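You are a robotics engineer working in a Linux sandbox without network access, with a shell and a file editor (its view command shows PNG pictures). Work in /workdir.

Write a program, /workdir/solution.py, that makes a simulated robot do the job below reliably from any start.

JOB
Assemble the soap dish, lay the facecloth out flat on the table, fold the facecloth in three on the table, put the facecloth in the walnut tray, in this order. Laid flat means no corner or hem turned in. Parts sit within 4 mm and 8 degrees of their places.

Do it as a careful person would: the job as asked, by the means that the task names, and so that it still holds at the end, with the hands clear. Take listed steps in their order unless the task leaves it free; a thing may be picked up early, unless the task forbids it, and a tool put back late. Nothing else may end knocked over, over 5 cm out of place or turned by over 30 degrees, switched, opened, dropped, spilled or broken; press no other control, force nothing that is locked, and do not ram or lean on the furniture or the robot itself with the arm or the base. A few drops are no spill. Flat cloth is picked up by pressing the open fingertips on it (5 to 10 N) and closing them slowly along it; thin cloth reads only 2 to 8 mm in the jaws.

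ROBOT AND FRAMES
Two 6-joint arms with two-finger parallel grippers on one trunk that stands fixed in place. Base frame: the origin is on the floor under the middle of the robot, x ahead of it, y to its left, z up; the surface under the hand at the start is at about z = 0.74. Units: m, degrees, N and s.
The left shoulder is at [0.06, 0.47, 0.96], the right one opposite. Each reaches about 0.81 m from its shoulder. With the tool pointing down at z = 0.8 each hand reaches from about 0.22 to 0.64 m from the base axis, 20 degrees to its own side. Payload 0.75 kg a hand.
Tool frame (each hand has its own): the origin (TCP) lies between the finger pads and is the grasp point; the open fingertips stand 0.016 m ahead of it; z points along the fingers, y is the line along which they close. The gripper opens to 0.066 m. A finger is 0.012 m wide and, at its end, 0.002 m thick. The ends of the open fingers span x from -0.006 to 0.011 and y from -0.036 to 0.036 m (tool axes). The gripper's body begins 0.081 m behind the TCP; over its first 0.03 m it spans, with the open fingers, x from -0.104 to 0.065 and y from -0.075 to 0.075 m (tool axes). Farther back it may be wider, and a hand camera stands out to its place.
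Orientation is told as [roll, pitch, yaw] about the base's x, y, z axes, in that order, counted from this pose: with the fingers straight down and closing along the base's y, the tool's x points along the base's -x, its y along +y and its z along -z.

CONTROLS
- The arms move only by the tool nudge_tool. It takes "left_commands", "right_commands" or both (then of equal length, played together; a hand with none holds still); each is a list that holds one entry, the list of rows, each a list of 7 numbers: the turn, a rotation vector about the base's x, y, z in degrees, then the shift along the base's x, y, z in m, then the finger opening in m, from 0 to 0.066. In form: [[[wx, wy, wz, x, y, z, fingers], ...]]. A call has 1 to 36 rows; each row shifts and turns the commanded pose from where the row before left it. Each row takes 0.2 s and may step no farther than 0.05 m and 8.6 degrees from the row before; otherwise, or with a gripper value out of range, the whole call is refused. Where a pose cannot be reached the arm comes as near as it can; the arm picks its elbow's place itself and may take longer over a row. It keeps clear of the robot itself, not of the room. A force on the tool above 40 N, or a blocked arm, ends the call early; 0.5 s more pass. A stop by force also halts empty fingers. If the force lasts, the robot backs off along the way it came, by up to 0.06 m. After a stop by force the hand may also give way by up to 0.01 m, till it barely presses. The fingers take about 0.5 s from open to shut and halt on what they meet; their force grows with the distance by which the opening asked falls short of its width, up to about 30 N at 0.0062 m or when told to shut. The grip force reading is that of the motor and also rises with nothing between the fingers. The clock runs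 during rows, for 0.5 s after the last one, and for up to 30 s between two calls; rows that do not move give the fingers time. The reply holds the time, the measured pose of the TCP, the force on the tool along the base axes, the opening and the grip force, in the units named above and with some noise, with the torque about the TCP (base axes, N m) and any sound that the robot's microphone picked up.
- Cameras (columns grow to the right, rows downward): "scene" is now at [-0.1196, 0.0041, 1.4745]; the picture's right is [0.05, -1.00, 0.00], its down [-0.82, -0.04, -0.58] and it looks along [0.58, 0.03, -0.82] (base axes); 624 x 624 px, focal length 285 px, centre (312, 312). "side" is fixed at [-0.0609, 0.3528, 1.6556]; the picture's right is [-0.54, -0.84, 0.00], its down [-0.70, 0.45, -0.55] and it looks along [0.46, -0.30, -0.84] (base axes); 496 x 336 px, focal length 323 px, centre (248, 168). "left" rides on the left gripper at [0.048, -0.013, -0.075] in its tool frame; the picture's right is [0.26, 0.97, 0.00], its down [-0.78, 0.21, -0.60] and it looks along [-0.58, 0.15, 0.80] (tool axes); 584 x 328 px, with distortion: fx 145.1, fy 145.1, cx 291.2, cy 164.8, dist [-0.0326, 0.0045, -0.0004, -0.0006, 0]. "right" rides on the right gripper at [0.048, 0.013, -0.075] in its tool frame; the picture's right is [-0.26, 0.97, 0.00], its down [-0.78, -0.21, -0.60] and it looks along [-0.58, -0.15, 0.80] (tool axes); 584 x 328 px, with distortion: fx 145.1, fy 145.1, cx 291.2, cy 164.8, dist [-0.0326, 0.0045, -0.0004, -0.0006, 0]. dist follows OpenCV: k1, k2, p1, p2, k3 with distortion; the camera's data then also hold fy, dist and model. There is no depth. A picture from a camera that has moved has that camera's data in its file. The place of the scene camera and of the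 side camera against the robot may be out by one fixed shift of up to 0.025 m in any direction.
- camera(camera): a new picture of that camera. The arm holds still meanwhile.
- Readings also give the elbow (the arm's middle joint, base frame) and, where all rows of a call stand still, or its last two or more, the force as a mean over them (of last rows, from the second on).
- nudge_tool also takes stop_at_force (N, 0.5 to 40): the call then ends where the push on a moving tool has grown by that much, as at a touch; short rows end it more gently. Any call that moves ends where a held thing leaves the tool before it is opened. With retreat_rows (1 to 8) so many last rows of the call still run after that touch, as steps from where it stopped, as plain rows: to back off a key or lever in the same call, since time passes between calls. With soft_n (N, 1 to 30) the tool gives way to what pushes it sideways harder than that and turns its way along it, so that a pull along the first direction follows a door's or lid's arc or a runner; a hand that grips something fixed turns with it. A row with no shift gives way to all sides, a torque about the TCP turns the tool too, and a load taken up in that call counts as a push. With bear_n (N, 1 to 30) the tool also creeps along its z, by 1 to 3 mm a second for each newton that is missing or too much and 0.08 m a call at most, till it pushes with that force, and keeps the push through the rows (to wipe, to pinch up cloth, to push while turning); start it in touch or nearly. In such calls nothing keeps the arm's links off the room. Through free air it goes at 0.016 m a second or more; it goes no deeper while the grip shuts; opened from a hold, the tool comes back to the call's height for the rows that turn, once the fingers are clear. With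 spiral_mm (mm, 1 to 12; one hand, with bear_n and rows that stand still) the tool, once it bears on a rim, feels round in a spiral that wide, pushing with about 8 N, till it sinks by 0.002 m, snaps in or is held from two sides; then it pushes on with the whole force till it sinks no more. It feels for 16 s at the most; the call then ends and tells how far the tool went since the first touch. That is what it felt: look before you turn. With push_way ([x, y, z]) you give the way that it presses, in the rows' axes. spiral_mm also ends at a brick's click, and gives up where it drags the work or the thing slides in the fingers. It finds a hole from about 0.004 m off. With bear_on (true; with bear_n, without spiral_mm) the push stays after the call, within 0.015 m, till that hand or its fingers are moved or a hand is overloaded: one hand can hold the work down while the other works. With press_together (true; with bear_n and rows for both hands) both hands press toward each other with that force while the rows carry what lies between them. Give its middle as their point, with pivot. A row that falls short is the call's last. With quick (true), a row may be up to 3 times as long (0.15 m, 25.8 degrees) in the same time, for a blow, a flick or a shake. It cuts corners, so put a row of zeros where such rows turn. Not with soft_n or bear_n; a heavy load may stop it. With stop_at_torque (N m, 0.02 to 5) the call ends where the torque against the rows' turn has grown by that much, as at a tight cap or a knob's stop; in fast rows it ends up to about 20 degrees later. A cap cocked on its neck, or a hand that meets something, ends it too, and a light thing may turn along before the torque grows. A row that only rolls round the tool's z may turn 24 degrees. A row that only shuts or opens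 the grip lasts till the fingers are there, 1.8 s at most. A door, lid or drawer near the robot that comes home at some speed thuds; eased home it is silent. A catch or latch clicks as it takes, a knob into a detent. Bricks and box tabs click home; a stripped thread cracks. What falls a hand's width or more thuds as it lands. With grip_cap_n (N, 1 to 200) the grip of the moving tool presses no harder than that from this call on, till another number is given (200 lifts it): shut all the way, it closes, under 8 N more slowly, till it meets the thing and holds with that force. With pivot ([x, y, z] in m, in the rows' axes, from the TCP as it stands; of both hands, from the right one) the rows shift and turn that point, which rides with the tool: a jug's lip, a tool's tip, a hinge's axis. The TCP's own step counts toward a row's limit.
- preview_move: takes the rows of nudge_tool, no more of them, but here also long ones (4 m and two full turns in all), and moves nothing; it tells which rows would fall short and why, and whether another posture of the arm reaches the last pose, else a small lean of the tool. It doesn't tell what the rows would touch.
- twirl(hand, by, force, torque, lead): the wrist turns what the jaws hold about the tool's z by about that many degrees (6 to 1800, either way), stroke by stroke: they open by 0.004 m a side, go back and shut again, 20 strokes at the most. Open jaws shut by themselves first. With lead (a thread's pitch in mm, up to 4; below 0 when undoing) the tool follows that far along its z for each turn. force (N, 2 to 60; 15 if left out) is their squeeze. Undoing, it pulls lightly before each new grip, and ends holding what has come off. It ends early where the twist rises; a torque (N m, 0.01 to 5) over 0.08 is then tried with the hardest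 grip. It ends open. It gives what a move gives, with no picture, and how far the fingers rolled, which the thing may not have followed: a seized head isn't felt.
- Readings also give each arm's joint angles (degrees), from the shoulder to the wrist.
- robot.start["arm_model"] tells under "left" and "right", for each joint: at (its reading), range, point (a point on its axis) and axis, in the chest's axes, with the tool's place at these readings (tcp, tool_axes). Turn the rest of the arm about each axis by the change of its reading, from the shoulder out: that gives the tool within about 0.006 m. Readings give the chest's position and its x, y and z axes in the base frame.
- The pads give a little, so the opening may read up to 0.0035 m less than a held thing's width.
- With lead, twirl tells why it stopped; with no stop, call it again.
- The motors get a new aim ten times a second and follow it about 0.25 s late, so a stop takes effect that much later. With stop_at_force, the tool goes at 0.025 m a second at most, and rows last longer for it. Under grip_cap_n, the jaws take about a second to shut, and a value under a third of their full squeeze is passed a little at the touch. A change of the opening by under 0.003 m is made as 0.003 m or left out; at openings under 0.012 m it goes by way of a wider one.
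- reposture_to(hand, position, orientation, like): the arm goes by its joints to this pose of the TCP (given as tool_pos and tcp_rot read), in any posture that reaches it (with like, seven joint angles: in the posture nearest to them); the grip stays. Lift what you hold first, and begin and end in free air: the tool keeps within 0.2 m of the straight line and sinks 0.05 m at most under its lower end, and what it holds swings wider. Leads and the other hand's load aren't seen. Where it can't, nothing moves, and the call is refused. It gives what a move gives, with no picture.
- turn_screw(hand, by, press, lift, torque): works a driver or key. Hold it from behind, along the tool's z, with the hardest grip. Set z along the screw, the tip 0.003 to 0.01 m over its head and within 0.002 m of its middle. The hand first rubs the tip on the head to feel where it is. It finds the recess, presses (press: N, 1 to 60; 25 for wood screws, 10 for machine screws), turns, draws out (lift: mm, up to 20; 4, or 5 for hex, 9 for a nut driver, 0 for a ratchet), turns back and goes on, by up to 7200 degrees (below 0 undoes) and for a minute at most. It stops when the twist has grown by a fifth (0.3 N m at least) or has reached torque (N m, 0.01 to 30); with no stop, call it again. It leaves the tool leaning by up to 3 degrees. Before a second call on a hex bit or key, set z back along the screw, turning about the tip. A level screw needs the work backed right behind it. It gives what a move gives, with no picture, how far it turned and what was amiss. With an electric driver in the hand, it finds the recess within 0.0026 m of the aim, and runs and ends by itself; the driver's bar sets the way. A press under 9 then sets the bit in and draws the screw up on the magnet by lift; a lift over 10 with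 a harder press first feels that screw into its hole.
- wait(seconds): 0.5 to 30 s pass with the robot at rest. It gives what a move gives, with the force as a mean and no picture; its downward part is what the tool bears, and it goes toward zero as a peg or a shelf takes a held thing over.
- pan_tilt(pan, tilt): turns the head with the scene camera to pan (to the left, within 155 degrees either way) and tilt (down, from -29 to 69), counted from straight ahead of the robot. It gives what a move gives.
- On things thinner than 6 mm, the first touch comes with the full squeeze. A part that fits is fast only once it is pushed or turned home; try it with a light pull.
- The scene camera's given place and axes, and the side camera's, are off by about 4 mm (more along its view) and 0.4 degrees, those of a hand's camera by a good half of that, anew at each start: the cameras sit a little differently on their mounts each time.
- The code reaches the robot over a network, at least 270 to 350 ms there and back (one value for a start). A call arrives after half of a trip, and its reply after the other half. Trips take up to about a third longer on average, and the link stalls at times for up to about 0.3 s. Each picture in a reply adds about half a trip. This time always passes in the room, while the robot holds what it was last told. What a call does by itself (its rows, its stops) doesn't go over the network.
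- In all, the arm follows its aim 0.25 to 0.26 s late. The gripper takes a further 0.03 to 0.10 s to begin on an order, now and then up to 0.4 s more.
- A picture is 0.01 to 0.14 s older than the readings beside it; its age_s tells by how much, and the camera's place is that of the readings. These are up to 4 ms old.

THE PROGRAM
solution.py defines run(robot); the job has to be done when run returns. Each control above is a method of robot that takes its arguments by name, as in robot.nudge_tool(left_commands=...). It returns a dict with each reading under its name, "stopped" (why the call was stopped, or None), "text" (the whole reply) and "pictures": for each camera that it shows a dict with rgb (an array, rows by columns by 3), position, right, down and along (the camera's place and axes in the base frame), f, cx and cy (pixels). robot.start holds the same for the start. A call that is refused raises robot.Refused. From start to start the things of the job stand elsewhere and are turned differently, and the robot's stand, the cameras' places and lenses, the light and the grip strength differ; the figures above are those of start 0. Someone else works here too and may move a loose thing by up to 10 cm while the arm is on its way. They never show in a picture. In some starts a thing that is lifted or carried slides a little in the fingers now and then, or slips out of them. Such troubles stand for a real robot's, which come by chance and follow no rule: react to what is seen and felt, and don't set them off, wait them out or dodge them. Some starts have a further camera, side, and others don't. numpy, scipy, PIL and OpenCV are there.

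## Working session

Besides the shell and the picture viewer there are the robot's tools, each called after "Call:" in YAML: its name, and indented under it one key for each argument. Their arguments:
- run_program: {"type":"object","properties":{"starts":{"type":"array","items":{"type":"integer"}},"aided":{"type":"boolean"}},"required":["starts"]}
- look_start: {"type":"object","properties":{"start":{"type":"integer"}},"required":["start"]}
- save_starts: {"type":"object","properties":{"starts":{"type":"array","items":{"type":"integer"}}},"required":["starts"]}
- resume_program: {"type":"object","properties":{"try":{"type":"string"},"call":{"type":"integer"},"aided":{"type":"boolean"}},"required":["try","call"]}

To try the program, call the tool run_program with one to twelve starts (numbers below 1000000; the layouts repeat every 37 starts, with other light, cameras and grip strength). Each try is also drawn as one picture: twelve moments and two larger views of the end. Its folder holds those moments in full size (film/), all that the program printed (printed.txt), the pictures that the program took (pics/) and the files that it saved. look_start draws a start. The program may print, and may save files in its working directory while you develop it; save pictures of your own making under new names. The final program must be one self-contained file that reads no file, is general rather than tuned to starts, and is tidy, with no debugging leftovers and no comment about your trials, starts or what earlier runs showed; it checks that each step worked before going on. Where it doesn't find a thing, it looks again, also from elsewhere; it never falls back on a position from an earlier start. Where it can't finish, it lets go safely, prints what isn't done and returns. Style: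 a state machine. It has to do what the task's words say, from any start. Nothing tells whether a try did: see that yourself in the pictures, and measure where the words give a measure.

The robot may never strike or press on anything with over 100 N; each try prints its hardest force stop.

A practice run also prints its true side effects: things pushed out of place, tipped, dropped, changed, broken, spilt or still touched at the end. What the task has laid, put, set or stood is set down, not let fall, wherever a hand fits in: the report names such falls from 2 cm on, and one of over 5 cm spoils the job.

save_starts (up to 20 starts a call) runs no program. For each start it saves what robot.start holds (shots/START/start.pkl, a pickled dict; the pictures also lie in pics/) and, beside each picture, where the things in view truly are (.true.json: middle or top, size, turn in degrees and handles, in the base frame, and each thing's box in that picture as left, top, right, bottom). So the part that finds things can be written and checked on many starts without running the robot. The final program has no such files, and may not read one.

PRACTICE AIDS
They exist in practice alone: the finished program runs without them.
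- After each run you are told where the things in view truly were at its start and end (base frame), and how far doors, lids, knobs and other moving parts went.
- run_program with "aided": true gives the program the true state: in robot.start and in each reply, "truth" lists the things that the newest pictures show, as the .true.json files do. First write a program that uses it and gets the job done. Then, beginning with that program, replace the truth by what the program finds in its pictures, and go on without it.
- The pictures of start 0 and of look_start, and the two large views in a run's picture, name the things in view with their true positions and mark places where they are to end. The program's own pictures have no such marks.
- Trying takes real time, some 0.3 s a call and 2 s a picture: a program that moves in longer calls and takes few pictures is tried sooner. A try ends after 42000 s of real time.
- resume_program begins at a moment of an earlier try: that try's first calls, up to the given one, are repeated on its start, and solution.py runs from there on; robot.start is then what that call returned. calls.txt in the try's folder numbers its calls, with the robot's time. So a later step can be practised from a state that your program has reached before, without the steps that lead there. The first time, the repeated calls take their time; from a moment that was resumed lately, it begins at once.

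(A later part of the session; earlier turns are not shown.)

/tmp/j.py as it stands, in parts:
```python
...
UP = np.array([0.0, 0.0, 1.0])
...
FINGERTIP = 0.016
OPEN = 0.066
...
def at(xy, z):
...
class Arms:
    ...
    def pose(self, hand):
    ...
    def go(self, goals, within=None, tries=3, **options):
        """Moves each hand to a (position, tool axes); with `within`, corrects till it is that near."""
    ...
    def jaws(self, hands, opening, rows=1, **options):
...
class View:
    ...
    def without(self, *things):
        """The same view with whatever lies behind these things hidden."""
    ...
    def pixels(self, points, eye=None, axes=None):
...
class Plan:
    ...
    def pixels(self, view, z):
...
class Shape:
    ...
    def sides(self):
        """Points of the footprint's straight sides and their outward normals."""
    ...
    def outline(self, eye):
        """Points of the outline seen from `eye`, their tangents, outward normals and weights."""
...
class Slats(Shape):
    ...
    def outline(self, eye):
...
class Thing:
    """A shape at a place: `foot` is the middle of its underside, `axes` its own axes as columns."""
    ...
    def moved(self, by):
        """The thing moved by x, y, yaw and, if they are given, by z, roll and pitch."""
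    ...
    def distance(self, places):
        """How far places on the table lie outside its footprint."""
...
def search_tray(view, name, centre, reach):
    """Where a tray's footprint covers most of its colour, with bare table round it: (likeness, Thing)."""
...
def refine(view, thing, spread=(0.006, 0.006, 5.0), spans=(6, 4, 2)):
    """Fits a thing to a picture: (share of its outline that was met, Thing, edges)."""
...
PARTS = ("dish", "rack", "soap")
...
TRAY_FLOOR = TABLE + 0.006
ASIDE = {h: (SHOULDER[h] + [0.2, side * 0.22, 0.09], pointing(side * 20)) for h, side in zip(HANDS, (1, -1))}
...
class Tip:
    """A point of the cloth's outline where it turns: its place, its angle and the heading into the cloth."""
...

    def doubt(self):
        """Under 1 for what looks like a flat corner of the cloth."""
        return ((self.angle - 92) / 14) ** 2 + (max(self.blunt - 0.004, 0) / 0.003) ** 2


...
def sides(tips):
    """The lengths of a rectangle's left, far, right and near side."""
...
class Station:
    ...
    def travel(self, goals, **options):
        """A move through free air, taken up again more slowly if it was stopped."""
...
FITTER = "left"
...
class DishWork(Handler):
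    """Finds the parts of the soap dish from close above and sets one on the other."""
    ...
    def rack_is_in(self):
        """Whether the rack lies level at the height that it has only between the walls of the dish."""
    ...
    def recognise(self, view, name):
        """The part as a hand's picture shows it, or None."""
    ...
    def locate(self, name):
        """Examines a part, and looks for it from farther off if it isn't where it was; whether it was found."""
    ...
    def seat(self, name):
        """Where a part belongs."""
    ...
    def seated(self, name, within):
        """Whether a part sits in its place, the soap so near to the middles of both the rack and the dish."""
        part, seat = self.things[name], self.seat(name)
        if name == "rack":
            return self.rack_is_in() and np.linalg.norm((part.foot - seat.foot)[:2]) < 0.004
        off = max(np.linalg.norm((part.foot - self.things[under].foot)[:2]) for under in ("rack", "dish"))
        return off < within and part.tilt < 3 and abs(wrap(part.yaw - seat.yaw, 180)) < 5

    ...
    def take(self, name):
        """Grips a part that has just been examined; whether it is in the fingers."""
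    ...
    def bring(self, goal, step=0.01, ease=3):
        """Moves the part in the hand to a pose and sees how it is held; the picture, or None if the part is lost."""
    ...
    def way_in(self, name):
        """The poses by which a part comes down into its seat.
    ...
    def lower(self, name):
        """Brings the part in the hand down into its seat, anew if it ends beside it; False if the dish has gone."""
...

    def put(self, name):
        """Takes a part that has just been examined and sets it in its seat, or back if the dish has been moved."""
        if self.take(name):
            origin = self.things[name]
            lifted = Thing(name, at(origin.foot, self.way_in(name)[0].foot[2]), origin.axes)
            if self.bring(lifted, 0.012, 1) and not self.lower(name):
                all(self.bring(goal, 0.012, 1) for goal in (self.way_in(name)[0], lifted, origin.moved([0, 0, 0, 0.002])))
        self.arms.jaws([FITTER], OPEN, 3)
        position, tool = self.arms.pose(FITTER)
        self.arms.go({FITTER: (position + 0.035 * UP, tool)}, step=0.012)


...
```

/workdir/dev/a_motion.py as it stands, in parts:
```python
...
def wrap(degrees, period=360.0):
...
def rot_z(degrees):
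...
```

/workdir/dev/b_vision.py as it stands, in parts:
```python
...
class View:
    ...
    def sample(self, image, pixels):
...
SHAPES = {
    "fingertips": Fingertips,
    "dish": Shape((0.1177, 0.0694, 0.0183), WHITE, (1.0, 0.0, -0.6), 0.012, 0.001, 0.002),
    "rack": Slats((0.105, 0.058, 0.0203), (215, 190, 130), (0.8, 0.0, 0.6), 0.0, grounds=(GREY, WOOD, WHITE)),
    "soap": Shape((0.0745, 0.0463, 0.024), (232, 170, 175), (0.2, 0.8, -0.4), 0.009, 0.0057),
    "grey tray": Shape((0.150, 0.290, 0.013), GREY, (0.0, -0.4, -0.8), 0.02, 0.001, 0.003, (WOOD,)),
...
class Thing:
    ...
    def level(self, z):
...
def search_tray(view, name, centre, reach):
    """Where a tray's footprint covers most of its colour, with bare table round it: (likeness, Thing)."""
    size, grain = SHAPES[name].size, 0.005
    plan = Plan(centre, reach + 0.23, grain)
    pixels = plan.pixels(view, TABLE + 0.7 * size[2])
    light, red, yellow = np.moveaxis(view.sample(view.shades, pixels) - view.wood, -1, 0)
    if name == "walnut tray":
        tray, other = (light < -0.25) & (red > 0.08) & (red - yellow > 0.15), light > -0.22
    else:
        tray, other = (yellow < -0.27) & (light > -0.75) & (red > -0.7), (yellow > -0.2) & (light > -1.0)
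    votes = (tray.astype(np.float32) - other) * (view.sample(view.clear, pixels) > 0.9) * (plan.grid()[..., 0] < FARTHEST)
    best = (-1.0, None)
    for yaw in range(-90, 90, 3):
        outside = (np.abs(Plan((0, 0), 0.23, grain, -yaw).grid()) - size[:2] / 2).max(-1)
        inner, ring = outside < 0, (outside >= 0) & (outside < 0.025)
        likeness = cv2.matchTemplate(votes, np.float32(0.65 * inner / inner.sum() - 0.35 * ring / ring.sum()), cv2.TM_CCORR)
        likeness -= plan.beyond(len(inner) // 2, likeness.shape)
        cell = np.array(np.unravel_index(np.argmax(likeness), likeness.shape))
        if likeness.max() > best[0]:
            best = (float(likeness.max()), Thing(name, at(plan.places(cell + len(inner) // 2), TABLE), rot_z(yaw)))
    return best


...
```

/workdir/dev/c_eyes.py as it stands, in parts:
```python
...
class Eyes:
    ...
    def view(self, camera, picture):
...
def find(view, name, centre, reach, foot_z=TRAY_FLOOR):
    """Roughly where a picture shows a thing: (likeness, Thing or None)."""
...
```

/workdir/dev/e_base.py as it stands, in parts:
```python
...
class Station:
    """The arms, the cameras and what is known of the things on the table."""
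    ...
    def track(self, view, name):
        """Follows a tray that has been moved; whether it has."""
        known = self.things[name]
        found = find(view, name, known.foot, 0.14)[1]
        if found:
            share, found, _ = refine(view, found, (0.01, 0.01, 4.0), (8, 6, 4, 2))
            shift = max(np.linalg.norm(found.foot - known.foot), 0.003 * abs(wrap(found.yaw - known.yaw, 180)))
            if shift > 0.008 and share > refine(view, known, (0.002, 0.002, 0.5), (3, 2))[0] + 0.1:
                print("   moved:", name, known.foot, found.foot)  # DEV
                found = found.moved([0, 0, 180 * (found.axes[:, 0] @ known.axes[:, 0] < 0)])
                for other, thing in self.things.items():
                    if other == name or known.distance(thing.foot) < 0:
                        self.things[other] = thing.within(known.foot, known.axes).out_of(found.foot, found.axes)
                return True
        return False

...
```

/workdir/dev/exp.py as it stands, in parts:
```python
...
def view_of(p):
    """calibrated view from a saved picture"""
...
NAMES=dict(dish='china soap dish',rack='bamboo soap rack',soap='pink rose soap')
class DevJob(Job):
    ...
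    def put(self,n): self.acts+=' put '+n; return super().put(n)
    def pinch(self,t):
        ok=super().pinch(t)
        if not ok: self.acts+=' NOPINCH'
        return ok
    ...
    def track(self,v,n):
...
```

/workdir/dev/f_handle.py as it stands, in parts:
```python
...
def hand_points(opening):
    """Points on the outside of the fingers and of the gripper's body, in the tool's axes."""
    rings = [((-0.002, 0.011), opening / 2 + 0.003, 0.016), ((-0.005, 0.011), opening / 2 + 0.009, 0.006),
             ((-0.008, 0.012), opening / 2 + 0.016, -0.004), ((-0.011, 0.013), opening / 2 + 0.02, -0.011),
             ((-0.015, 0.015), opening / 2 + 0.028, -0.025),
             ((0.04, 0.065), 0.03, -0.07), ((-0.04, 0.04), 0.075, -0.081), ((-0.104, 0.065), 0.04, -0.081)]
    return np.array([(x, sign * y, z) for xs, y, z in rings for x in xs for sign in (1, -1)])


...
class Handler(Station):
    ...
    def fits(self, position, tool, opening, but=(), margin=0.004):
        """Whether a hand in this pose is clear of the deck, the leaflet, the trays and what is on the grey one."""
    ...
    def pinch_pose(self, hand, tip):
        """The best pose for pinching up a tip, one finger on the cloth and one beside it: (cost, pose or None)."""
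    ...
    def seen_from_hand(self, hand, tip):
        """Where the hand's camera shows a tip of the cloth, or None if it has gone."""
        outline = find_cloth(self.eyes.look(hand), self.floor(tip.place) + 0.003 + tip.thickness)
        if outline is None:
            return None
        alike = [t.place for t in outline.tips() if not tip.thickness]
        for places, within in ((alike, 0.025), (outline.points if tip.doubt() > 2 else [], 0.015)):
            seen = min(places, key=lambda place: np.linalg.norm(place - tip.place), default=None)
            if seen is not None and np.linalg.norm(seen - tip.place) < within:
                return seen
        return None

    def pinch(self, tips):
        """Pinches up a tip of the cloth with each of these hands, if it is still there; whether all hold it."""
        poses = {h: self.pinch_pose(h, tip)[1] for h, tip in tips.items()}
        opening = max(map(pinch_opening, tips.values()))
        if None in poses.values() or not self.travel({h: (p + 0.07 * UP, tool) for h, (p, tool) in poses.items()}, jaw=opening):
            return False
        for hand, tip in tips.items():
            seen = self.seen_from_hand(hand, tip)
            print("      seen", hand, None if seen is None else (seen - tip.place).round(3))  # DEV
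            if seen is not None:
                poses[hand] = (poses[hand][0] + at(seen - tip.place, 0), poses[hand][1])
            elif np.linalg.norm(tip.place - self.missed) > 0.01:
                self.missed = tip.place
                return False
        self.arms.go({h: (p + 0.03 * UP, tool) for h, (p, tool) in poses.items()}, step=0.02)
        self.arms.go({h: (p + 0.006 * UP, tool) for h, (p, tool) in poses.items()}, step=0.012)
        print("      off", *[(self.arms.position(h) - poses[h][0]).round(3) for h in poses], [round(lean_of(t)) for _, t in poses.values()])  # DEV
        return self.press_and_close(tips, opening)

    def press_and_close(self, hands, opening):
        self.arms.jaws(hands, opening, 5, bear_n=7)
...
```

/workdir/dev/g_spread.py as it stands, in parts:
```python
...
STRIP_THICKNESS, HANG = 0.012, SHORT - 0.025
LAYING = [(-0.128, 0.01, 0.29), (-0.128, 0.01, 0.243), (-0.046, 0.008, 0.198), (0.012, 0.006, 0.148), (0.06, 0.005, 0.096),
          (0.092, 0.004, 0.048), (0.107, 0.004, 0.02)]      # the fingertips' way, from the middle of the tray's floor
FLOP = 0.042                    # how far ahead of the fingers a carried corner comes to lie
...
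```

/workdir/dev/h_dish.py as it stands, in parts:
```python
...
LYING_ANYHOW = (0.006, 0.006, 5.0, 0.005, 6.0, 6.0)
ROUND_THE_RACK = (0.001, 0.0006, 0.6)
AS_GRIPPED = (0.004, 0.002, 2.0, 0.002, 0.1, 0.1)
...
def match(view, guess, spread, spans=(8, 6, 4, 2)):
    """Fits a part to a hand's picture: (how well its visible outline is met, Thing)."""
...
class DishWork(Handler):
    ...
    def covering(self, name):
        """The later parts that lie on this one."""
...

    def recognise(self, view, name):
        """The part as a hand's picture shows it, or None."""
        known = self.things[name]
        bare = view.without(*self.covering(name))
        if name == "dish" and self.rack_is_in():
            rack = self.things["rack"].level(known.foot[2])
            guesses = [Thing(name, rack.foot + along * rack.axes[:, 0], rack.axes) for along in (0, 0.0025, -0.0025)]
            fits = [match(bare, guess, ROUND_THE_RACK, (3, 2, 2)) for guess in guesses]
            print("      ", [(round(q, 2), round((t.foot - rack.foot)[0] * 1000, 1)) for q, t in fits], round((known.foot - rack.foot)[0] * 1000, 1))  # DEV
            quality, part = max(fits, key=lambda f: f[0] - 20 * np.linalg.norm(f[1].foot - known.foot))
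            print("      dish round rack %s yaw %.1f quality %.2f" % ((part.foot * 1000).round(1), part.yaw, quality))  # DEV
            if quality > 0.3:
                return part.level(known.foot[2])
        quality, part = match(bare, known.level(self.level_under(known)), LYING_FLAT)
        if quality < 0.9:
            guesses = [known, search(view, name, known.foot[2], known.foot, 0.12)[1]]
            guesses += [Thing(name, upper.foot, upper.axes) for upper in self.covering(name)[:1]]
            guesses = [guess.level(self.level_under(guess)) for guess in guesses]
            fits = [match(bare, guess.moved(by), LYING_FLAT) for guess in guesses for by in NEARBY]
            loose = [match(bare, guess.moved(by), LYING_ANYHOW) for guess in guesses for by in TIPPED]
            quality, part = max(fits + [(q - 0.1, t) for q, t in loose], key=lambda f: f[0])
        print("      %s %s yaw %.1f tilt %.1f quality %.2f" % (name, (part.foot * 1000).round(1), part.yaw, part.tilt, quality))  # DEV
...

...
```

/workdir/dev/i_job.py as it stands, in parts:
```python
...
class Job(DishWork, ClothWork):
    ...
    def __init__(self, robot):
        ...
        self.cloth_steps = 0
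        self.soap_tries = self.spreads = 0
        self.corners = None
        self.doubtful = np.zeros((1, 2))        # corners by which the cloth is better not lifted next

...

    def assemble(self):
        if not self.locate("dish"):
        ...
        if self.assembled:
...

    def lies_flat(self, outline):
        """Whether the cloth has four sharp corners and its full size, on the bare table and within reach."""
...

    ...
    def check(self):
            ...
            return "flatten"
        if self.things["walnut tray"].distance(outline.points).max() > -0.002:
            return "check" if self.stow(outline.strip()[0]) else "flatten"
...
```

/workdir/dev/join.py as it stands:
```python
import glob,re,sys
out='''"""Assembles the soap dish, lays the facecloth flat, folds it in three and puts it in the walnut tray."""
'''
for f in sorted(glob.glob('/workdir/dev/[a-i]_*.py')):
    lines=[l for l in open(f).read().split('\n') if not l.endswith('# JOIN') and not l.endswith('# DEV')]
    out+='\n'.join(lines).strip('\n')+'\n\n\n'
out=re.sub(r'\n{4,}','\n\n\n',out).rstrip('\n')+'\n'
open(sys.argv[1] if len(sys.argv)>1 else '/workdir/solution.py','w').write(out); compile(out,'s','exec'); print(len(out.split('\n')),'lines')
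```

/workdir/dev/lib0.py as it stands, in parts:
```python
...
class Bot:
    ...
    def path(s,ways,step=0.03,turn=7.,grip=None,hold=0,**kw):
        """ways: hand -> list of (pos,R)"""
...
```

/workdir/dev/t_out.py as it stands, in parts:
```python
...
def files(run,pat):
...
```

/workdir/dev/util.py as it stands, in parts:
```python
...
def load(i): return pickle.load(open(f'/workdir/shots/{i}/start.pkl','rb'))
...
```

```bash
cd /workdir && cat > dev/t_ends.py <<'EOF'
import sys,glob; sys.path.insert(0,'/workdir/dev')
from exp import *
ims=[]
for a in sys.argv[1:]:
    run,n=a.split(':'); f=glob.glob('/workdir/runs/%s/p%03d_*.pkl'%(run,int(n)))[0]
    p=pickle.load(open(f,'rb')); v=view_of(p); s=DishWork.__new__(DishWork); s.things=dict(p['things'])
    rack=s.recognise(v,'rack'); T=p['truth']; d=np.array(T[NAMES['dish']]['centre'])-T[NAMES['rack']]['centre']
    dish=Thing('dish',at(rack.foot+d,s.things['dish'].foot[2]),rot_z(rack.yaw))
    K=4; im=cv2.resize(p['rgb'],None,fx=K,fy=K,interpolation=cv2.INTER_CUBIC)
    rim=dish.shape.sides()[0]
    for z,c in ((0,(255,0,0)),(dish.shape.size[2],(0,0,255))):
        for q in v.pixels(dish.foot+(rim+z*UP)@dish.axes.T): cv2.circle(im,tuple(np.int32((q+.5)*K)),1,c,-1)
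    c=(v.pixels(dish.foot)*K).astype(int); im=cv2.copyMakeBorder(im,400,400,400,400,0)[c[1]+400-330:c[1]+400+250,c[0]+400-260:c[0]+400+260]
    ims.append(im); print(a,'eye-dish',(v.eye-dish.foot).round(3))
cv2.imwrite('/workdir/view/s.png',np.hstack(ims)[:,:,::-1])
EOF
python3 dev/t_ends.py 044_start74:17 044_start76:17 044_start85:18 | grep eye
```

```text
044_start74:17 eye-dish [-0.044 -0.012  0.151]
044_start76:17 eye-dish [-0.039 -0.011  0.15 ]
044_start85:18 eye-dish [-0.044 -0.012  0.153]
```

View /workdir/view/s.png

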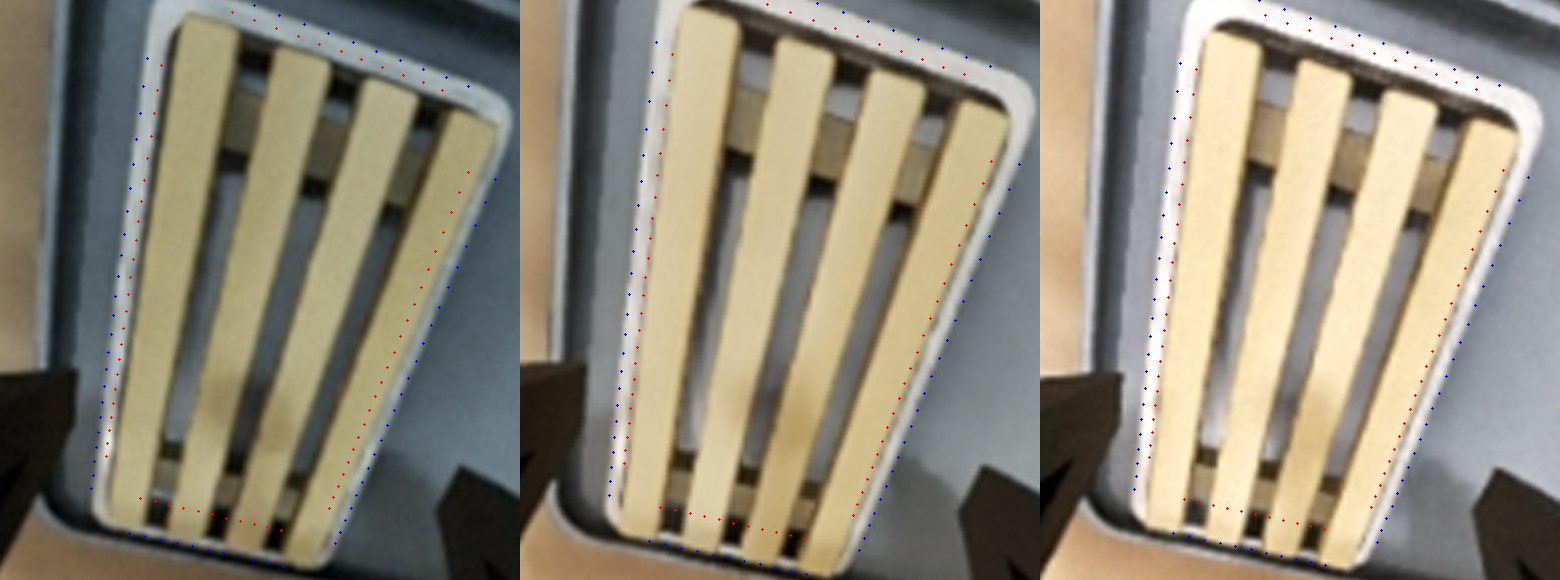

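```bash
cd /workdir && cat > dev/ed.py <<'EOF'
def sub(f,a,b):
    f='/workdir/dev/'+f; s=open(f).read(); assert s.count(a)==1,(f,a,s.count(a)); open(f,'w').write(s.replace(a,b))
EOF
python3 - <<'EOF'
import sys; sys.path.insert(0,'/workdir/dev')
from ed import sub
s=open('dev/h_dish.py').read()
a=s.index('            rack = self.things["rack"].level(known.foot[2])'); b=s.index('            print("      dish round rack')
s=s[:a]+'''            quality, part = match(bare, self.dish_round_rack(bare), ROUND_THE_RACK, (3, 2, 2))
'''+s[b:]
s=s.replace('''    def recognise(self, view, name):''','''    def dish_round_rack(self, view):
        """The dish, slid along the rack that sits in it to where the ends of its white rim show brightest."""
        rack, size = self.things["rack"].level(self.things["dish"].foot[2]), SHAPES["dish"].size
        ends = np.array([(end * (size[0] / 2 - 0.002), y, size[2]) for end in (1, -1) for y in np.linspace(-0.02, 0.02, 15)])
        feet = rack.foot + np.outer(np.linspace(-0.01, 0.01, 41), rack.axes[:, 0])
        pixels = view.pixels(feet[:, None] + ends @ rack.axes.T)
        clear = view.sample(view.clear, pixels) > 0.99
        blue = view.sample(view.rgb, pixels)[..., 2] * clear
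        return Thing("dish", feet[np.argmax(((blue - 0.75 * blue.max()) * clear).sum(1))], rack.axes)

    def recognise(self, view, name):''')
open('dev/h_dish.py','w').write(s)
sub('b_vision.py','(red - yellow > 0.15), light > -0.22','(red - yellow > 0.15), (light > -0.22) & (red > -0.7)')
sub('e_base.py','found = find(view, name, known.foot, 0.14)[1]','found = find(view, name, known.foot, 0.25)[1]')
EOF
cat > dev/t_round.py <<'EOF'
import sys,glob,io; sys.path.insert(0,'/workdir/dev')
from exp import *
from t_out import files
E=[]
for f in files(sys.argv[1],'*left_assemble'):
    p=pickle.load(open(f,'rb'))
    if p['reading']['left_grip_width']<0.06 or 'offsets' not in p: continue
    T=p['truth']; d=np.array(T[NAMES['dish']]['centre'])-T[NAMES['rack']]['centre']
    if np.linalg.norm(d[:2])>0.012 or np.linalg.norm((np.array(p['reading']['left_tool_pos'])-T[NAMES['dish']]['centre'])[:2])>0.025: continue
    v=view_of(p); s=DishWork.__new__(DishWork); s.things=dict(p['things'])
    with contextlib.redirect_stdout(io.StringIO()):
        for t in ([s.things['dish']]+s.covering('dish'))[::-1]:
            r=s.recognise(v,t.name)
            if r: s.things[t.name]=r
    e=((s.things['dish'].foot-s.things['rack'].foot-d)[:2]*1000).round(1); E.append(e)
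    if abs(e).max()>1.3 or r is None: print(f[14:],e,(d*1000).round(),r is None)
E=np.array(E); print(len(E),E.mean(0),E.std(0),abs(E).max(0))
EOF
python3 dev/t_round.py 030,033,044
cat > /tmp/t.py <<'EOF'
import sys,glob; sys.path.insert(0,'/workdir/dev')
from exp import *
from t_out import files
for f in files('044','*scene_check,*scene_flatten,*scene_put*,*scene_fold*'):
    p=pickle.load(open(f,'rb')); v=view_of(p); s=Station.__new__(Station); s.things=dict(p['things'])
    for n in TRAYS:
        if s.track(v,n): print(f[14:],n,round(s.things[n].yaw))
R=[]
for d in glob.glob('/workdir/runs/044*'):
    p=pickle.load(open(sorted(glob.glob(d+'/p*scene_check.pkl'))[0],'rb')); T=p['truth']; t=T['walnut tray']; a=rot_z(wrap(t['yaw'],180) if abs(wrap(t['yaw'],180))<45 else wrap(t['yaw']+90,180))
    c=(np.array(T['facecloth']['own_corners'])-t['centre'])@a; m=(np.array(T['facecloth']['centre'])-t['centre'])@a
    R.append(np.r_[m[:2],c[c[:,0]>0].mean(0)[:2],c[c[:,0]<0].mean(0)[:2]])
print((np.array(R)*1000).round().T, np.mean(R,0))
EOF
python3 /tmp/t.py
```

```text
044_start74/p041_left_assemble.pkl [-14.9   0.3] [ 7. -1. -7.] False
044_start76/p026_left_assemble.pkl [-13.9  -0.9] [ 4.  1. -7.] False
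044_start76/p038_left_assemble.pkl [-14.3  -1. ] [ 4.  1. -7.] False
044_start76/p054_left_assemble.pkl [-14.4  -0.9] [ 4.  1. -7.] False
044_start82/p017_left_assemble.pkl [7.6 0. ] [ 0. -1. -7.] False
044_start82/p025_left_assemble.pkl [ 8.6 -0.8] [ 0.  0. -7.] False
044_start82/p044_left_assemble.pkl [ 8.4 -0.8] [ 0.  0. -7.] False
64 [-0.398 -0.256] [4.013 0.478] [14.9  1. ]Traceback (most recent call last):
  File "/tmp/t.py", line 11, in <module>
    c=(np.array(T['facecloth']['own_corners'])-t['centre'])@a; m=(np.array(T['facecloth']['centre'])-t['centre'])@a
                                               ~^^^^^^^^^^
KeyError: 'centre'
```

```bash
cd /workdir && python3 dev/t_ends.py 044_start76:26 044_start82:17 044_start74:41 | grep eye; cat > /tmp/t2.py <<'EOF'
import sys,glob; sys.path.insert(0,'/workdir/dev')
from exp import *
for a in ('044_start76/p026','044_start82/p017','044_start74/p041'):
    p=pickle.load(open(glob.glob('/workdir/runs/'+a+'*')[0],'rb')); v=view_of(p); s=DishWork.__new__(DishWork); s.things=dict(p['things'])
    s.things['rack']=s.recognise(v,'rack'); view=v.without(*s.covering('dish'))
    rack, size = s.things["rack"].level(s.things["dish"].foot[2]), SHAPES["dish"].size
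    for end in (1,-1):
        ends = np.array([(end * (size[0] / 2 - 0.002), y, size[2]) for y in np.linspace(-0.02, 0.02, 15)])
        feet = rack.foot + np.outer(np.linspace(-0.01, 0.01, 21), rack.axes[:, 0])
        pixels = view.pixels(feet[:, None] + ends @ rack.axes.T)
        print(end,view.sample(view.rgb, pixels)[..., 2].mean(1).astype(int)); print('  ',(view.sample(view.clear, pixels) > 0.99).sum(1))
EOF
python3 /tmp/t2.py
```

```text
044_start76:26 eye-dish [-0.043 -0.011  0.152]
044_start82:17 eye-dish [-0.041 -0.005  0.156]
044_start74:41 eye-dish [-0.054 -0.015  0.141]
      rack [277.7 231.4 751.9] yaw 1.9 tilt 0.1 quality 0.99
1 [ 95  93  86  80  77  75  73  71  71  71  68  71 100 142 150 110  58  26  31  62  91]
   [ 0  0  0  0  0  0  0  0  0  0  0  0  0  0  0  0  0  8 15 15 15]
-1 [157 142  50  36  34  43  59  83 109 118 122 121 145 184 161 151 109  95  85  81  80]
   [14 15 15 15 15 15 15 15 15 15 15 15  0  0  0  0  0  0  0  0  0]
      rack [260.5 147.9 752.1] yaw -4.0 tilt 0.1 quality 0.99
1 [133 129 126 126 129 129 129 137 166 206 216 171  88  36  28  63 122 164 172 162 154]
   [ 0  0  0  0  0  0  0  0  0  0  0  0  0  0  0  0  0  8 15 15 15]
-1 [39 21 16  8  5  3  2  4 52 78 95 72 48 49 75 91 89 85 83 85 86]
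   [15 15 15 15 15 15 15 15 15 15 15 15  0  0  0  0  0  0  0  0  0]
      rack [280.5 195.3 751.4] yaw -0.6 tilt 0.0 quality 1.00
1 [111 108 105 103 102 101 101 100  99  98  96  93  83  65  59  80 113 121  95  60  44]
   [0 0 0 0 0 0 0 0 0 0 0 0 0 0 0 0 0 0 0 0 0]
-1 [ 19  65 105  89  27  23  21  31  46  67  78  84  85  81  86 110 118 103  94  69  60]
   [15 15 15 15 15 15 15 15 15 15 15 15  7  0  0  0  0  0  0  0  0]
```

View /workdir/view/s.png

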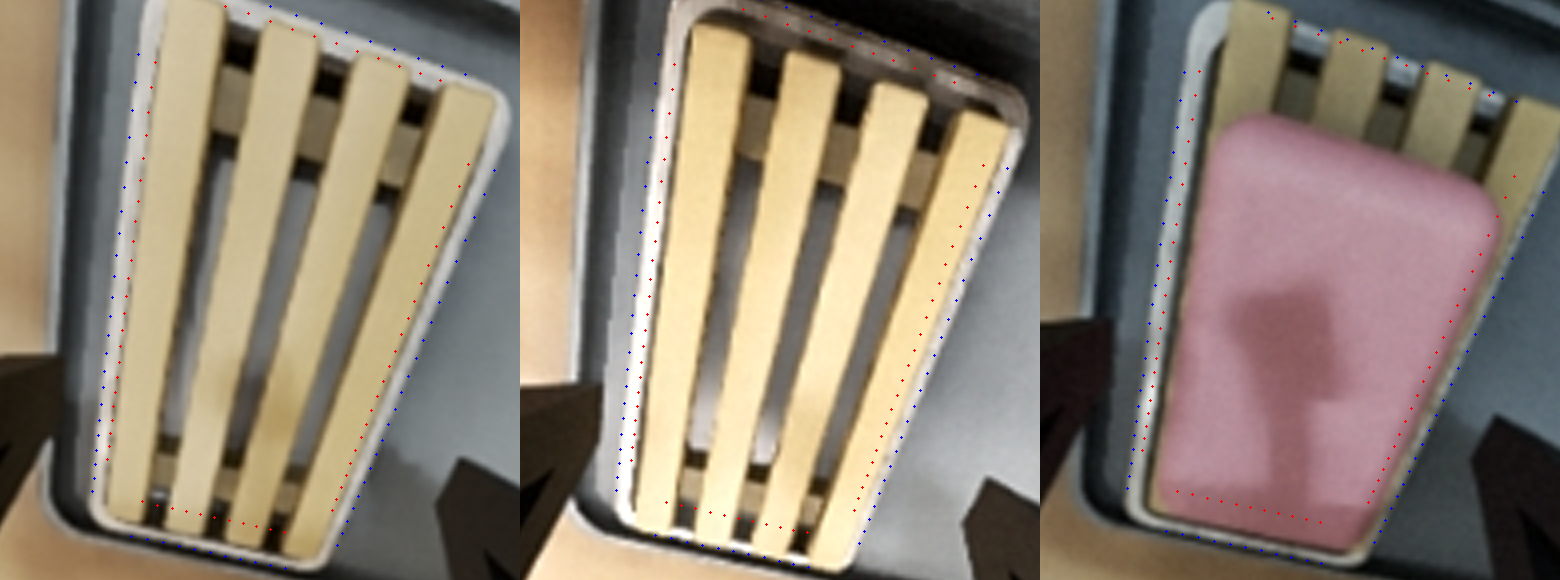

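```bash
cd /workdir && python3 - <<'EOF'
import sys; sys.path.insert(0,'/workdir/dev')
from ed import sub
s=open('dev/h_dish.py').read()
a=s.index('    def dish_round_rack'); b=s.index('    def recognise')
s=s[:a]+'''    def dish_round_rack(self, view):
        """The dish, slid along the rack that sits in it to where both ends of its rim show as white bands."""
        rack, size = self.things["rack"].level(self.things["dish"].foot[2]), SHAPES["dish"].size
        shifts = np.linspace(-0.012, 0.012, 49)
        bands = 0.0
        for end in (size[0] / 2 - 0.002) * np.array([1, -1]):
            rim = np.stack(np.broadcast_arrays(end + shifts[:, None], np.linspace(-0.02, 0.02, 21), size[2]), -1)
            blue = np.log(12 + view.sample(view.rgb, view.pixels(rack.foot + rim @ rack.axes.T))[..., 2].mean(1))
            bands = bands + blue[6:-6] - np.maximum(blue[:-12], blue[12:])
        return rack.moved(np.r_[shifts[6 + np.argmax(bands)] * rack.axes[:2, 0], 0])

    def recognise'''+s[b+len('    def recognise'):]
s=s.replace('''            quality, part = match(bare, self.dish_round_rack(bare), ROUND_THE_RACK, (3, 2, 2))''','''            quality, part = match(bare, self.dish_round_rack(view), ROUND_THE_RACK, (2, 2))''')
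s=s.replace('''        return rack.moved(np.r_[shifts[6 + np.argmax(bands)] * rack.axes[:2, 0], 0])''','''        return Thing("dish", rack.foot + shifts[6 + np.argmax(bands)] * rack.axes[:, 0], rack.axes)''')
s=s.replace('ROUND_THE_RACK = (0.001, 0.0006, 0.6)','ROUND_THE_RACK = (0.0003, 0.0006, 0.6)')
open('dev/h_dish.py','w').write(s)
EOF
python3 dev/t_round.py 026,027,028,029,030,033,044; sed -i "s/t=T\['walnut tray'\];/t=dict(centre=p['things']['walnut tray'].foot-(p['things']['dish'].foot-T[NAMES['dish']]['centre']),yaw=p['things']['walnut tray'].yaw);/" /tmp/t.py; python3 /tmp/t.py
```

```text
033_start9/p017_left_assemble.pkl [-1.4  0.5] [ 1. -1. -7.] False
044_start74/p039_left_assemble.pkl [-14.9   0.5] [ 7. -1. -7.] False
044_start74/p040_left_assemble.pkl [-14.9   0.4] [ 7. -1. -7.] False
044_start74/p041_left_assemble.pkl [-14.4   0.3] [ 7. -1. -7.] False
044_start74/p047_left_assemble.pkl [-14.9   0.6] [ 7. -1. -7.] False
044_start74/p063_left_assemble.pkl [-14.9   0.6] [ 7. -1. -7.] False
044_start76/p026_left_assemble.pkl [-13.   -0.9] [ 4.  1. -7.] False
044_start92/p017_left_assemble.pkl [1.5 0.3] [-3.  0. -7.] False
64 [-1.408 -0.206] [4.25  0.478] [14.9  1. ]
[[   8.   -3.  -10.    5.   -2.    6.    3.    9.   -0.   10.   -6.   16.]
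 [   7.    4.   -2.    3.   17.    6.   16.    4.   11.   19.   11.    6.]
 [ 142.  134.  123.  135.  128.  138.  135.  140.  135.  141.  124.  149.]
 [  -4.   -2.  -11.   -5.  -14.   -9.   -5.   -6.    8.  -14.  -23.    1.]
 [-134. -140. -150. -137. -142. -134. -139. -132. -141. -131. -146. -126.]
 [   8.    7.   -6.    0.   32.   12.   16.    9.    6.   30.   -5.   -8.]] [ 0.003  0.008  0.135 -0.007 -0.138  0.008]
```

```bash
cd /workdir && python3 - <<'EOF'
import sys; sys.path.insert(0,'/workdir/dev')
from ed import sub
sub('h_dish.py','''        bands = 0.0
''','''        bands = np.inf
''')
sub('h_dish.py','bands = bands + blue[6:-6] - np.maximum(blue[:-12], blue[12:])','bands = np.minimum(bands, blue[6:-6] - np.maximum(blue[:-12], blue[12:]))')
sub('h_dish.py','''        return Thing("dish", rack.foot + shifts''','''        self.dev_bands = bands  # DEV
        return Thing("dish", rack.foot + shifts''')
s=open('dev/t_round.py').read()
s=s.replace("E.append(e)","E.append(e); b=s.dev_bands; k=b.argmax(); M.append((round(b[k],2),round(b[np.abs(np.arange(len(b))-k)>4].max(),2)))").replace("E=[]","E=[]; M=[]")+"\nM=np.array(M); print(M[np.argsort(M[:,0]-M[:,1])[:12]].T, M[:,0].min(), M[:,1].max())\n"
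open('dev/t_round.py','w').write(s)
EOF
python3 dev/t_round.py 026,027,028,029,030,033,044
```

```text
033_start10/p025_left_assemble.pkl [ 9.  -0.8] [ 0.  1. -7.] False
033_start10/p047_left_assemble.pkl [ 9.  -0.8] [ 0.  1. -7.] False
033_start9/p017_left_assemble.pkl [-1.4  0.5] [ 1. -1. -7.] False
044_start77/p045_left_assemble.pkl [9. 1.] [ 0. -1. -7.] False
044_start78/p025_left_assemble.pkl [9.4 0. ] [-1.  0. -7.] False
044_start78/p072_left_assemble.pkl [ 9.5 -0.2] [-1.  0. -7.] False
044_start82/p044_left_assemble.pkl [ 7.5 -0.7] [ 0.  0. -7.] False
044_start85/p026_left_assemble.pkl [ 9.  -0.2] [ 0.  1. -7.] False
044_start85/p042_left_assemble.pkl [ 9.  -0.2] [ 0.  1. -7.] False
044_start92/p025_left_assemble.pkl [10.4  0.6] [-2.  1. -7.] False
044_start92/p039_left_assemble.pkl [9.9 0.5] [-2.  1. -7.] False
044_start95/p025_left_assemble.pkl [9.9 1. ] [-1.  0. -7.] False
044_start95/p041_left_assemble.pkl [9.9 1.1] [-1.  0. -7.] False
64 [ 1.598 -0.144] [3.758 0.518] [10.4  1.1]
[[ 0.05 -0.01  0.07  0.03  0.13  0.11  0.03  0.1   0.01  0.09  0.08  0.16]
 [ 0.04 -0.03  0.03 -0.02  0.07  0.05 -0.03  0.03 -0.06  0.02  0.    0.07]] -0.01 0.15
```

```bash
cd /workdir && python3 - <<'EOF'
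import sys; sys.path.insert(0,'/workdir/dev')
from ed import sub
sub('h_dish.py','''        bands = np.inf
''','''        bands = 0.0
''')
sub('h_dish.py','bands = np.minimum(bands, blue[6:-6] - np.maximum(blue[:-12], blue[12:]))','bands = bands + np.maximum(blue[6:-6] - np.maximum(blue[:-12], blue[12:]), 0)')
sub('h_dish.py','np.linspace(-0.012, 0.012, 49)','np.linspace(-0.009, 0.009, 37)')
EOF
python3 dev/t_round.py 026,027,028,029,030,033,044
```

```text
033_start9/p017_left_assemble.pkl [-1.4  0.5] [ 1. -1. -7.] False
044_start92/p017_left_assemble.pkl [1.5 0.3] [-3.  0. -7.] False
64 [-0.142 -0.206] [0.595 0.463] [1.5 1. ]
[[0.41 0.42 0.47 0.47 0.5  0.58 0.58 0.64 0.63 0.65 0.65 0.67]
 [0.   0.   0.   0.   0.01 0.   0.   0.02 0.   0.   0.   0.  ]] 0.41 0.15
```

```bash
cd /workdir && awk '/== check/{f=1} f' runs/044_start78/log.txt | cut -c1-200 | head -32; python3 dev/sheet.py 044_start78 '04[1357]*' 4
```

```text
== check pic 40 call 143 t 339.9
   open 0.35 a0.36 box 0.309 0.115 fill 0.91 in -0.000 [[0.545, -0.419, 0.752], [0.275, -0.372, 0.768], [0.287, -0.281, 0.761], [0.559, -0.333, 0.772]]
      seen right None
check p40 c149 open 0.35 a0.36 box 0.309 0.115 fill 0.91 in -0.000 NOPINCH
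== check pic 42 call 149 t 352.9
   open 0.35 a0.36 box 0.309 0.116 fill 0.91 in -0.000 [[0.545, -0.419, 0.752], [0.275, -0.372, 0.768], [0.287, -0.281, 0.761], [0.559, -0.333, 0.772]]
      seen right None
      off [0.    0.001 0.008] [13]
      held [0.0088]
      carried stopped in row 19 (right hand): the held thing left the tool; the commanded pose is now the measured one [0.0] [ 0.015 -0.003 -0.052]
check p42 c160 open 0.35 a0.36 box 0.309 0.116 fill 0.91 in -0.000 LOST
== check pic 44 call 160 t 390.7
   open 0.35 a0.30 box 0.267 0.118 fill 0.86 in 0.053 [[0.403, -0.405, 0.749], [0.151, -0.313, 0.769], [0.178, -0.229, 0.755], [0.438, -0.32, 0.772]]
      seen right None
check p44 c166 open 0.35 a0.30 box 0.267 0.118 fill 0.86 in 0.053 NOPINCH
== check pic 46 call 166 t 403.7
   open 0.35 a0.30 box 0.267 0.118 fill 0.86 in 0.053 [[0.403, -0.405, 0.749], [0.151, -0.313, 0.769], [0.178, -0.229, 0.755], [0.438, -0.32, 0.772]]
      seen right None
      off [0.002 0.001 0.009] [13]
      held [0.0096]
      carried None [0.0] [ 0.006 -0.003  0.006]
check p46 c177 open 0.35 a0.30 box 0.267 0.118 fill 0.86 in 0.053 LOST
== check pic 48 call 177 t 440.7
   open 0.35 a0.20 box 0.178 0.120 fill 0.84 in 0.072 [[0.326, -0.362, 0.77], [0.072, -0.255, 0.77], [0.108, -0.172, 0.756], [0.357, -0.27, 0.77]]
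check p48 c179 open 0.35 a0.20 box 0.178 0.120 fill 0.84 in 0.072
== flatten pic 49 call 179 t 445.0
   open 0.35 a0.21 box 0.182 0.122 fill 0.84 [[0.326, -0.362, 0.77], [0.072, -0.255, 0.77], [0.108, -0.172, 0.756], [0.357, -0.27, 0.77]]
   drag (pair inf) right [ 0.354 -0.389] [ 0.556 -0.134]
      seen right None
flatten p49 c185 open 0.35 a0.21 box 0.182 0.122 fill 0.84 drag right NOPINCH
== flatten pic 51 call 185 t 456.1
   open 0.35 a0.21 box 0.183 0.122 fill 0.84 [[0.326, -0.362, 0.77], [0.072, -0.255, 0.77], [0.108, -0.172, 0.756], [0.357, -0.27, 0.77]]
['/workdir/runs/044_start78'] 4
```

View /workdir/view/s.png

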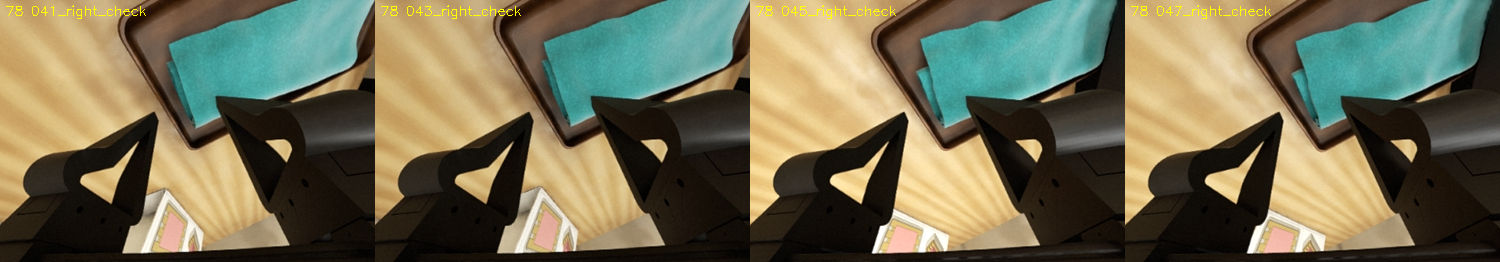

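```bash
cd /workdir && python3 - <<'EOF'
import sys; sys.path.insert(0,'/workdir/dev')
from ed import sub
sub('f_handle.py','''    """Points on the outside of the fingers and of the gripper's body, in the tool's axes."""
    rings = [((-0.002, 0.011), opening / 2 + 0.003, 0.016), ((-0.005, 0.011), opening / 2 + 0.009, 0.006),
             ((-0.008, 0.012), opening / 2 + 0.016, -0.004), ((-0.011, 0.013), opening / 2 + 0.02, -0.011),
             ((-0.015, 0.015), opening / 2 + 0.028, -0.025),
             ((0.04, 0.065), 0.03, -0.07), ((-0.04, 0.04), 0.075, -0.081), ((-0.104, 0.065), 0.04, -0.081)]
''','''    """Points that the fingertips sweep as they shut, and on the outside of the fingers and the gripper's body."""
    rings = [((-0.002, 0.011), y, FINGERTIP) for y in np.linspace(0, opening / 2 + 0.003, 5)]
    rings += [((-0.005, 0.011), opening / 2 + 0.009, 0.006), ((-0.008, 0.012), opening / 2 + 0.016, -0.004),
              ((-0.011, 0.013), opening / 2 + 0.02, -0.011), ((-0.015, 0.015), opening / 2 + 0.028, -0.025),
              ((0.04, 0.065), 0.03, -0.07), ((-0.04, 0.04), 0.075, -0.081), ((-0.104, 0.065), 0.04, -0.081)]
''')
sub('f_handle.py','''        for places, within in ((alike, 0.025), (outline.points if tip.doubt() > 2 else [], 0.015)):
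            seen = min(places, key=lambda place: np.linalg.norm(place - tip.place), default=None)
            if seen is not None and np.linalg.norm(seen - tip.place) < within:''','''        for places, within in ((alike, 0.025), (outline.points if tip.doubt() > 2 else [], 0.015 + tip.thickness)):
            seen = min(places, key=lambda place: np.linalg.norm(place - tip.place), default=None)
            if seen is not None and np.linalg.norm(seen - tip.place) < within:''')
sub('f_handle.py','''            if seen is not None:
                poses[hand] = (poses[hand][0] + at(seen - tip.place, 0), poses[hand][1])
            elif np.linalg.norm(tip.place - self.missed) > 0.01:
                self.missed = tip.place
                return False
''','''            if seen is not None:
                poses[hand] = (poses[hand][0] + at(seen - tip.place, 0), poses[hand][1])
            elif np.linalg.norm(tip.place - self.missed) > 0.01:
                self.missed = tip.place
                return False
            if not self.fits(*poses[hand], opening):
                print("      no room", hand)  # DEV
                poses[hand] = self.pinch_pose(hand, tip.moved_to(tip.place if seen is None else seen))[1]
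                if poses[hand] is None:
                    return False
''')
sub('d_cloth.py','''    def doubt(self):''','''    def moved_to(self, place):
        return Tip(place, self.angle, self.inward, self.blunt, self.thickness)

    def doubt(self):''')
sub('g_spread.py','''LAYING = [(-0.128, 0.01, 0.29), (-0.128, 0.01, 0.243), (-0.046, 0.008, 0.198), (0.012, 0.006, 0.148), (0.06, 0.005, 0.096),
          (0.092, 0.004, 0.048), (0.107, 0.004, 0.02)]      # the fingertips' way, from the middle of the tray's floor''','''LAYING = [(-0.131, 0, 0.29), (-0.131, 0, 0.243), (-0.049, 0, 0.198), (0.009, 0, 0.148), (0.057, 0, 0.096),
          (0.089, 0, 0.048), (0.104, 0, 0.02)]      # the fingertips' way, from the middle of the tray's floor''')
sub('i_job.py','''.distance(outline.points).max() > -0.002:''','''.distance(outline.points).max() > 0.008:''')
sub('h_dish.py','''            return self.rack_is_in() and np.linalg.norm((part.foot - seat.foot)[:2]) < 0.004
''','''            return self.rack_is_in() and np.linalg.norm((part.foot - seat.foot)[:2]) < within
''')
sub('h_dish.py','''        """Whether a part sits in its place, the soap so near to the middles of both the rack and the dish."""''','''        """Whether a part sits in its place, so near to the middle of each part under it."""''')
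s=open('dev/h_dish.py').read()
a=s.index('    def put(self, name):')
s=s[:a]+'''    def move_over(self, goal, height):
        """Lifts the part in the hand to a height and lowers it from there to a pose."""
        lifted = [Thing(part.name, at(part.foot, height), part.axes) for part in (self.things[goal.name], goal)]
        return all(self.bring(stop, 0.012, 1) for stop in lifted + [goal.moved([0, 0, 0, 0.002])])

    def release(self):
        self.arms.jaws([FITTER], OPEN, 3)
        position, tool = self.arms.pose(FITTER)
        self.arms.go({FITTER: (position + 0.035 * UP, tool)}, step=0.012)

    def put(self, name):
        """Takes a part that has just been examined and sets it in its seat, or back if the dish has been moved."""
        if self.take(name):
            origin, height = self.things[name], self.way_in(name)[0].foot[2]
            if self.bring(Thing(name, at(origin.foot, height), origin.axes), 0.012, 1) and not self.lower(name):
                self.move_over(origin, height)
        self.release()

    def take_off_soap(self):
        """Lays the soap, just examined, on the end of the grey tray that is farther from the dish."""
        if self.take("soap"):
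            soap, tray = self.things["soap"], self.things["grey tray"]
            spot = max((tray.foot + y * tray.axes[:, 1] for y in (0.1, -0.1)), key=self.things["dish"].distance)
            self.move_over(Thing("soap", at(spot, TRAY_FLOOR), rot_z(soap.yaw)), soap.foot[2] + 0.02)
        self.release()
'''
open('dev/h_dish.py','w').write(s)
s=open('dev/i_job.py').read()
a=s.index('    def assemble(self):'); b=s.index('    def lies_flat')
s=s[:a]+'''    def tolerance(self, name):
        """How far off a part may sit: less at first, to allow for the error of seeing it."""
        if self.assembled or self.covering(name):
            return 0.004
        return 0.003 + 0.0003 * min(self.puts[name] // 2, 3)

    def assemble(self):
        if not self.locate("dish"):
            return "explore"
        name = next((name for name in ("rack", "soap") if not self.seated(name, self.tolerance(name))), None)
        self.assembled = name is None
        if self.assembled:
            self.travel(ASIDE)
            return "finished" if self.cloth_steps == 3 else "flatten"
        if not self.locate(name):
            return "explore"
        if self.covering(name):
            self.take_off_soap()
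        else:
            self.puts[name] += 1
            self.put(name)
        return "assemble"

'''+s[b:]
s=s.replace("        self.soap_tries = self.spreads = 0\n","        self.puts = dict.fromkeys(PARTS, 0)\n        self.spreads = 0\n")
open('dev/i_job.py','w').write(s)
sub('exp.py','''    def pinch(self,t):''','''    def take_off_soap(self): self.acts+=' soap off'; return super().take_off_soap()
    def pinch(self,t):''')
EOF
python3 dev/join.py /tmp/j.py; python3 /tmp/t.py | head -8
```

```text
1622 lines
[[   8.   -3.  -10.    5.   -2.    6.    3.    9.   -0.   10.   -6.   16.]
 [   7.    4.   -2.    3.   17.    6.   16.    4.   11.   19.   11.    6.]
 [ 142.  134.  123.  135.  128.  138.  135.  140.  135.  141.  124.  149.]
 [  -4.   -2.  -11.   -5.  -14.   -9.   -5.   -6.    8.  -14.  -23.    1.]
 [-134. -140. -150. -137. -142. -134. -139. -132. -141. -131. -146. -126.]
 [   8.    7.   -6.    0.   32.   12.   16.    9.    6.   30.   -5.   -8.]] [ 0.003  0.008  0.135 -0.007 -0.138  0.008]
```

```bash
cd /workdir && cat > /tmp/t3.py <<'EOF'
import sys,glob; sys.path.insert(0,'/workdir/dev')
from exp import *
from t_out import files
for f in files('044_start78','040*,044*,048*,059*,071*'):
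    p=pickle.load(open(f,'rb')); v=view_of(p); k=p['things']['walnut tray']
    l,t=search_tray(v,'walnut tray',k.foot,0.25); sh,t2,_=refine(v,t,(0.01,0.01,4.0),(8,6,4,2))
    print(f[14:],round(l,2),t.foot,t.yaw,'ref %.2f'%sh,t2.foot,round(t2.yaw),'known %.2f'%refine(v,k,(0.002,0.002,0.5),(3,2))[0],p['truth']['walnut tray'].get('top'))
S=[]
for f in files('044','*scene_check,*scene_flatten,*scene_put*,*scene_fold*'):
    if 'start78' in f: continue
    p=pickle.load(open(f,'rb')); v=view_of(p)
    S.append([refine(v,p['things'][n],(0.002,0.002,0.5),(3,2))[0] for n in TRAYS]+[search_tray(v,n,p['things'][n].foot,0.05)[0] for n in TRAYS])
print(np.percentile(S,[0,5,50],axis=0))
EOF
python3 /tmp/t3.py
```

```text
044_start78/p040_scene_check.pkl 0.41 [ 0.423 -0.364  0.74 ] -3.0 ref 1.00 [ 0.418 -0.364  0.74 ] -1 known 1.00 [0.412, -0.357, 0.746]
044_start78/p044_scene_check.pkl 0.31 [ 0.303 -0.324  0.74 ] -9.0 ref 0.77 [ 0.293 -0.326  0.74 ] -8 known 0.03 [0.288, -0.32, 0.746]
044_start78/p048_scene_check.pkl 0.18 [ 0.213 -0.269  0.74 ] -21.0 ref 0.42 [ 0.196 -0.269  0.74 ] -16 known 0.01 [0.186, -0.267, 0.746]
044_start78/p059_scene_flatten.pkl 0.37 [ 0.213 -0.274  0.74 ] -18.0 ref 0.60 [ 0.191 -0.273  0.74 ] -14 known 0.01 None
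044_start78/p071_scene_check.pkl 0.29 [ 0.228 -0.274  0.74 ] -24.0 ref 0.35 [ 0.239 -0.28   0.74 ] -19 known 0.02 None
[[0.606 0.568 0.475 0.33 ]
 [0.789 0.686 0.629 0.375]
 [0.889 0.978 0.751 0.739]]
```

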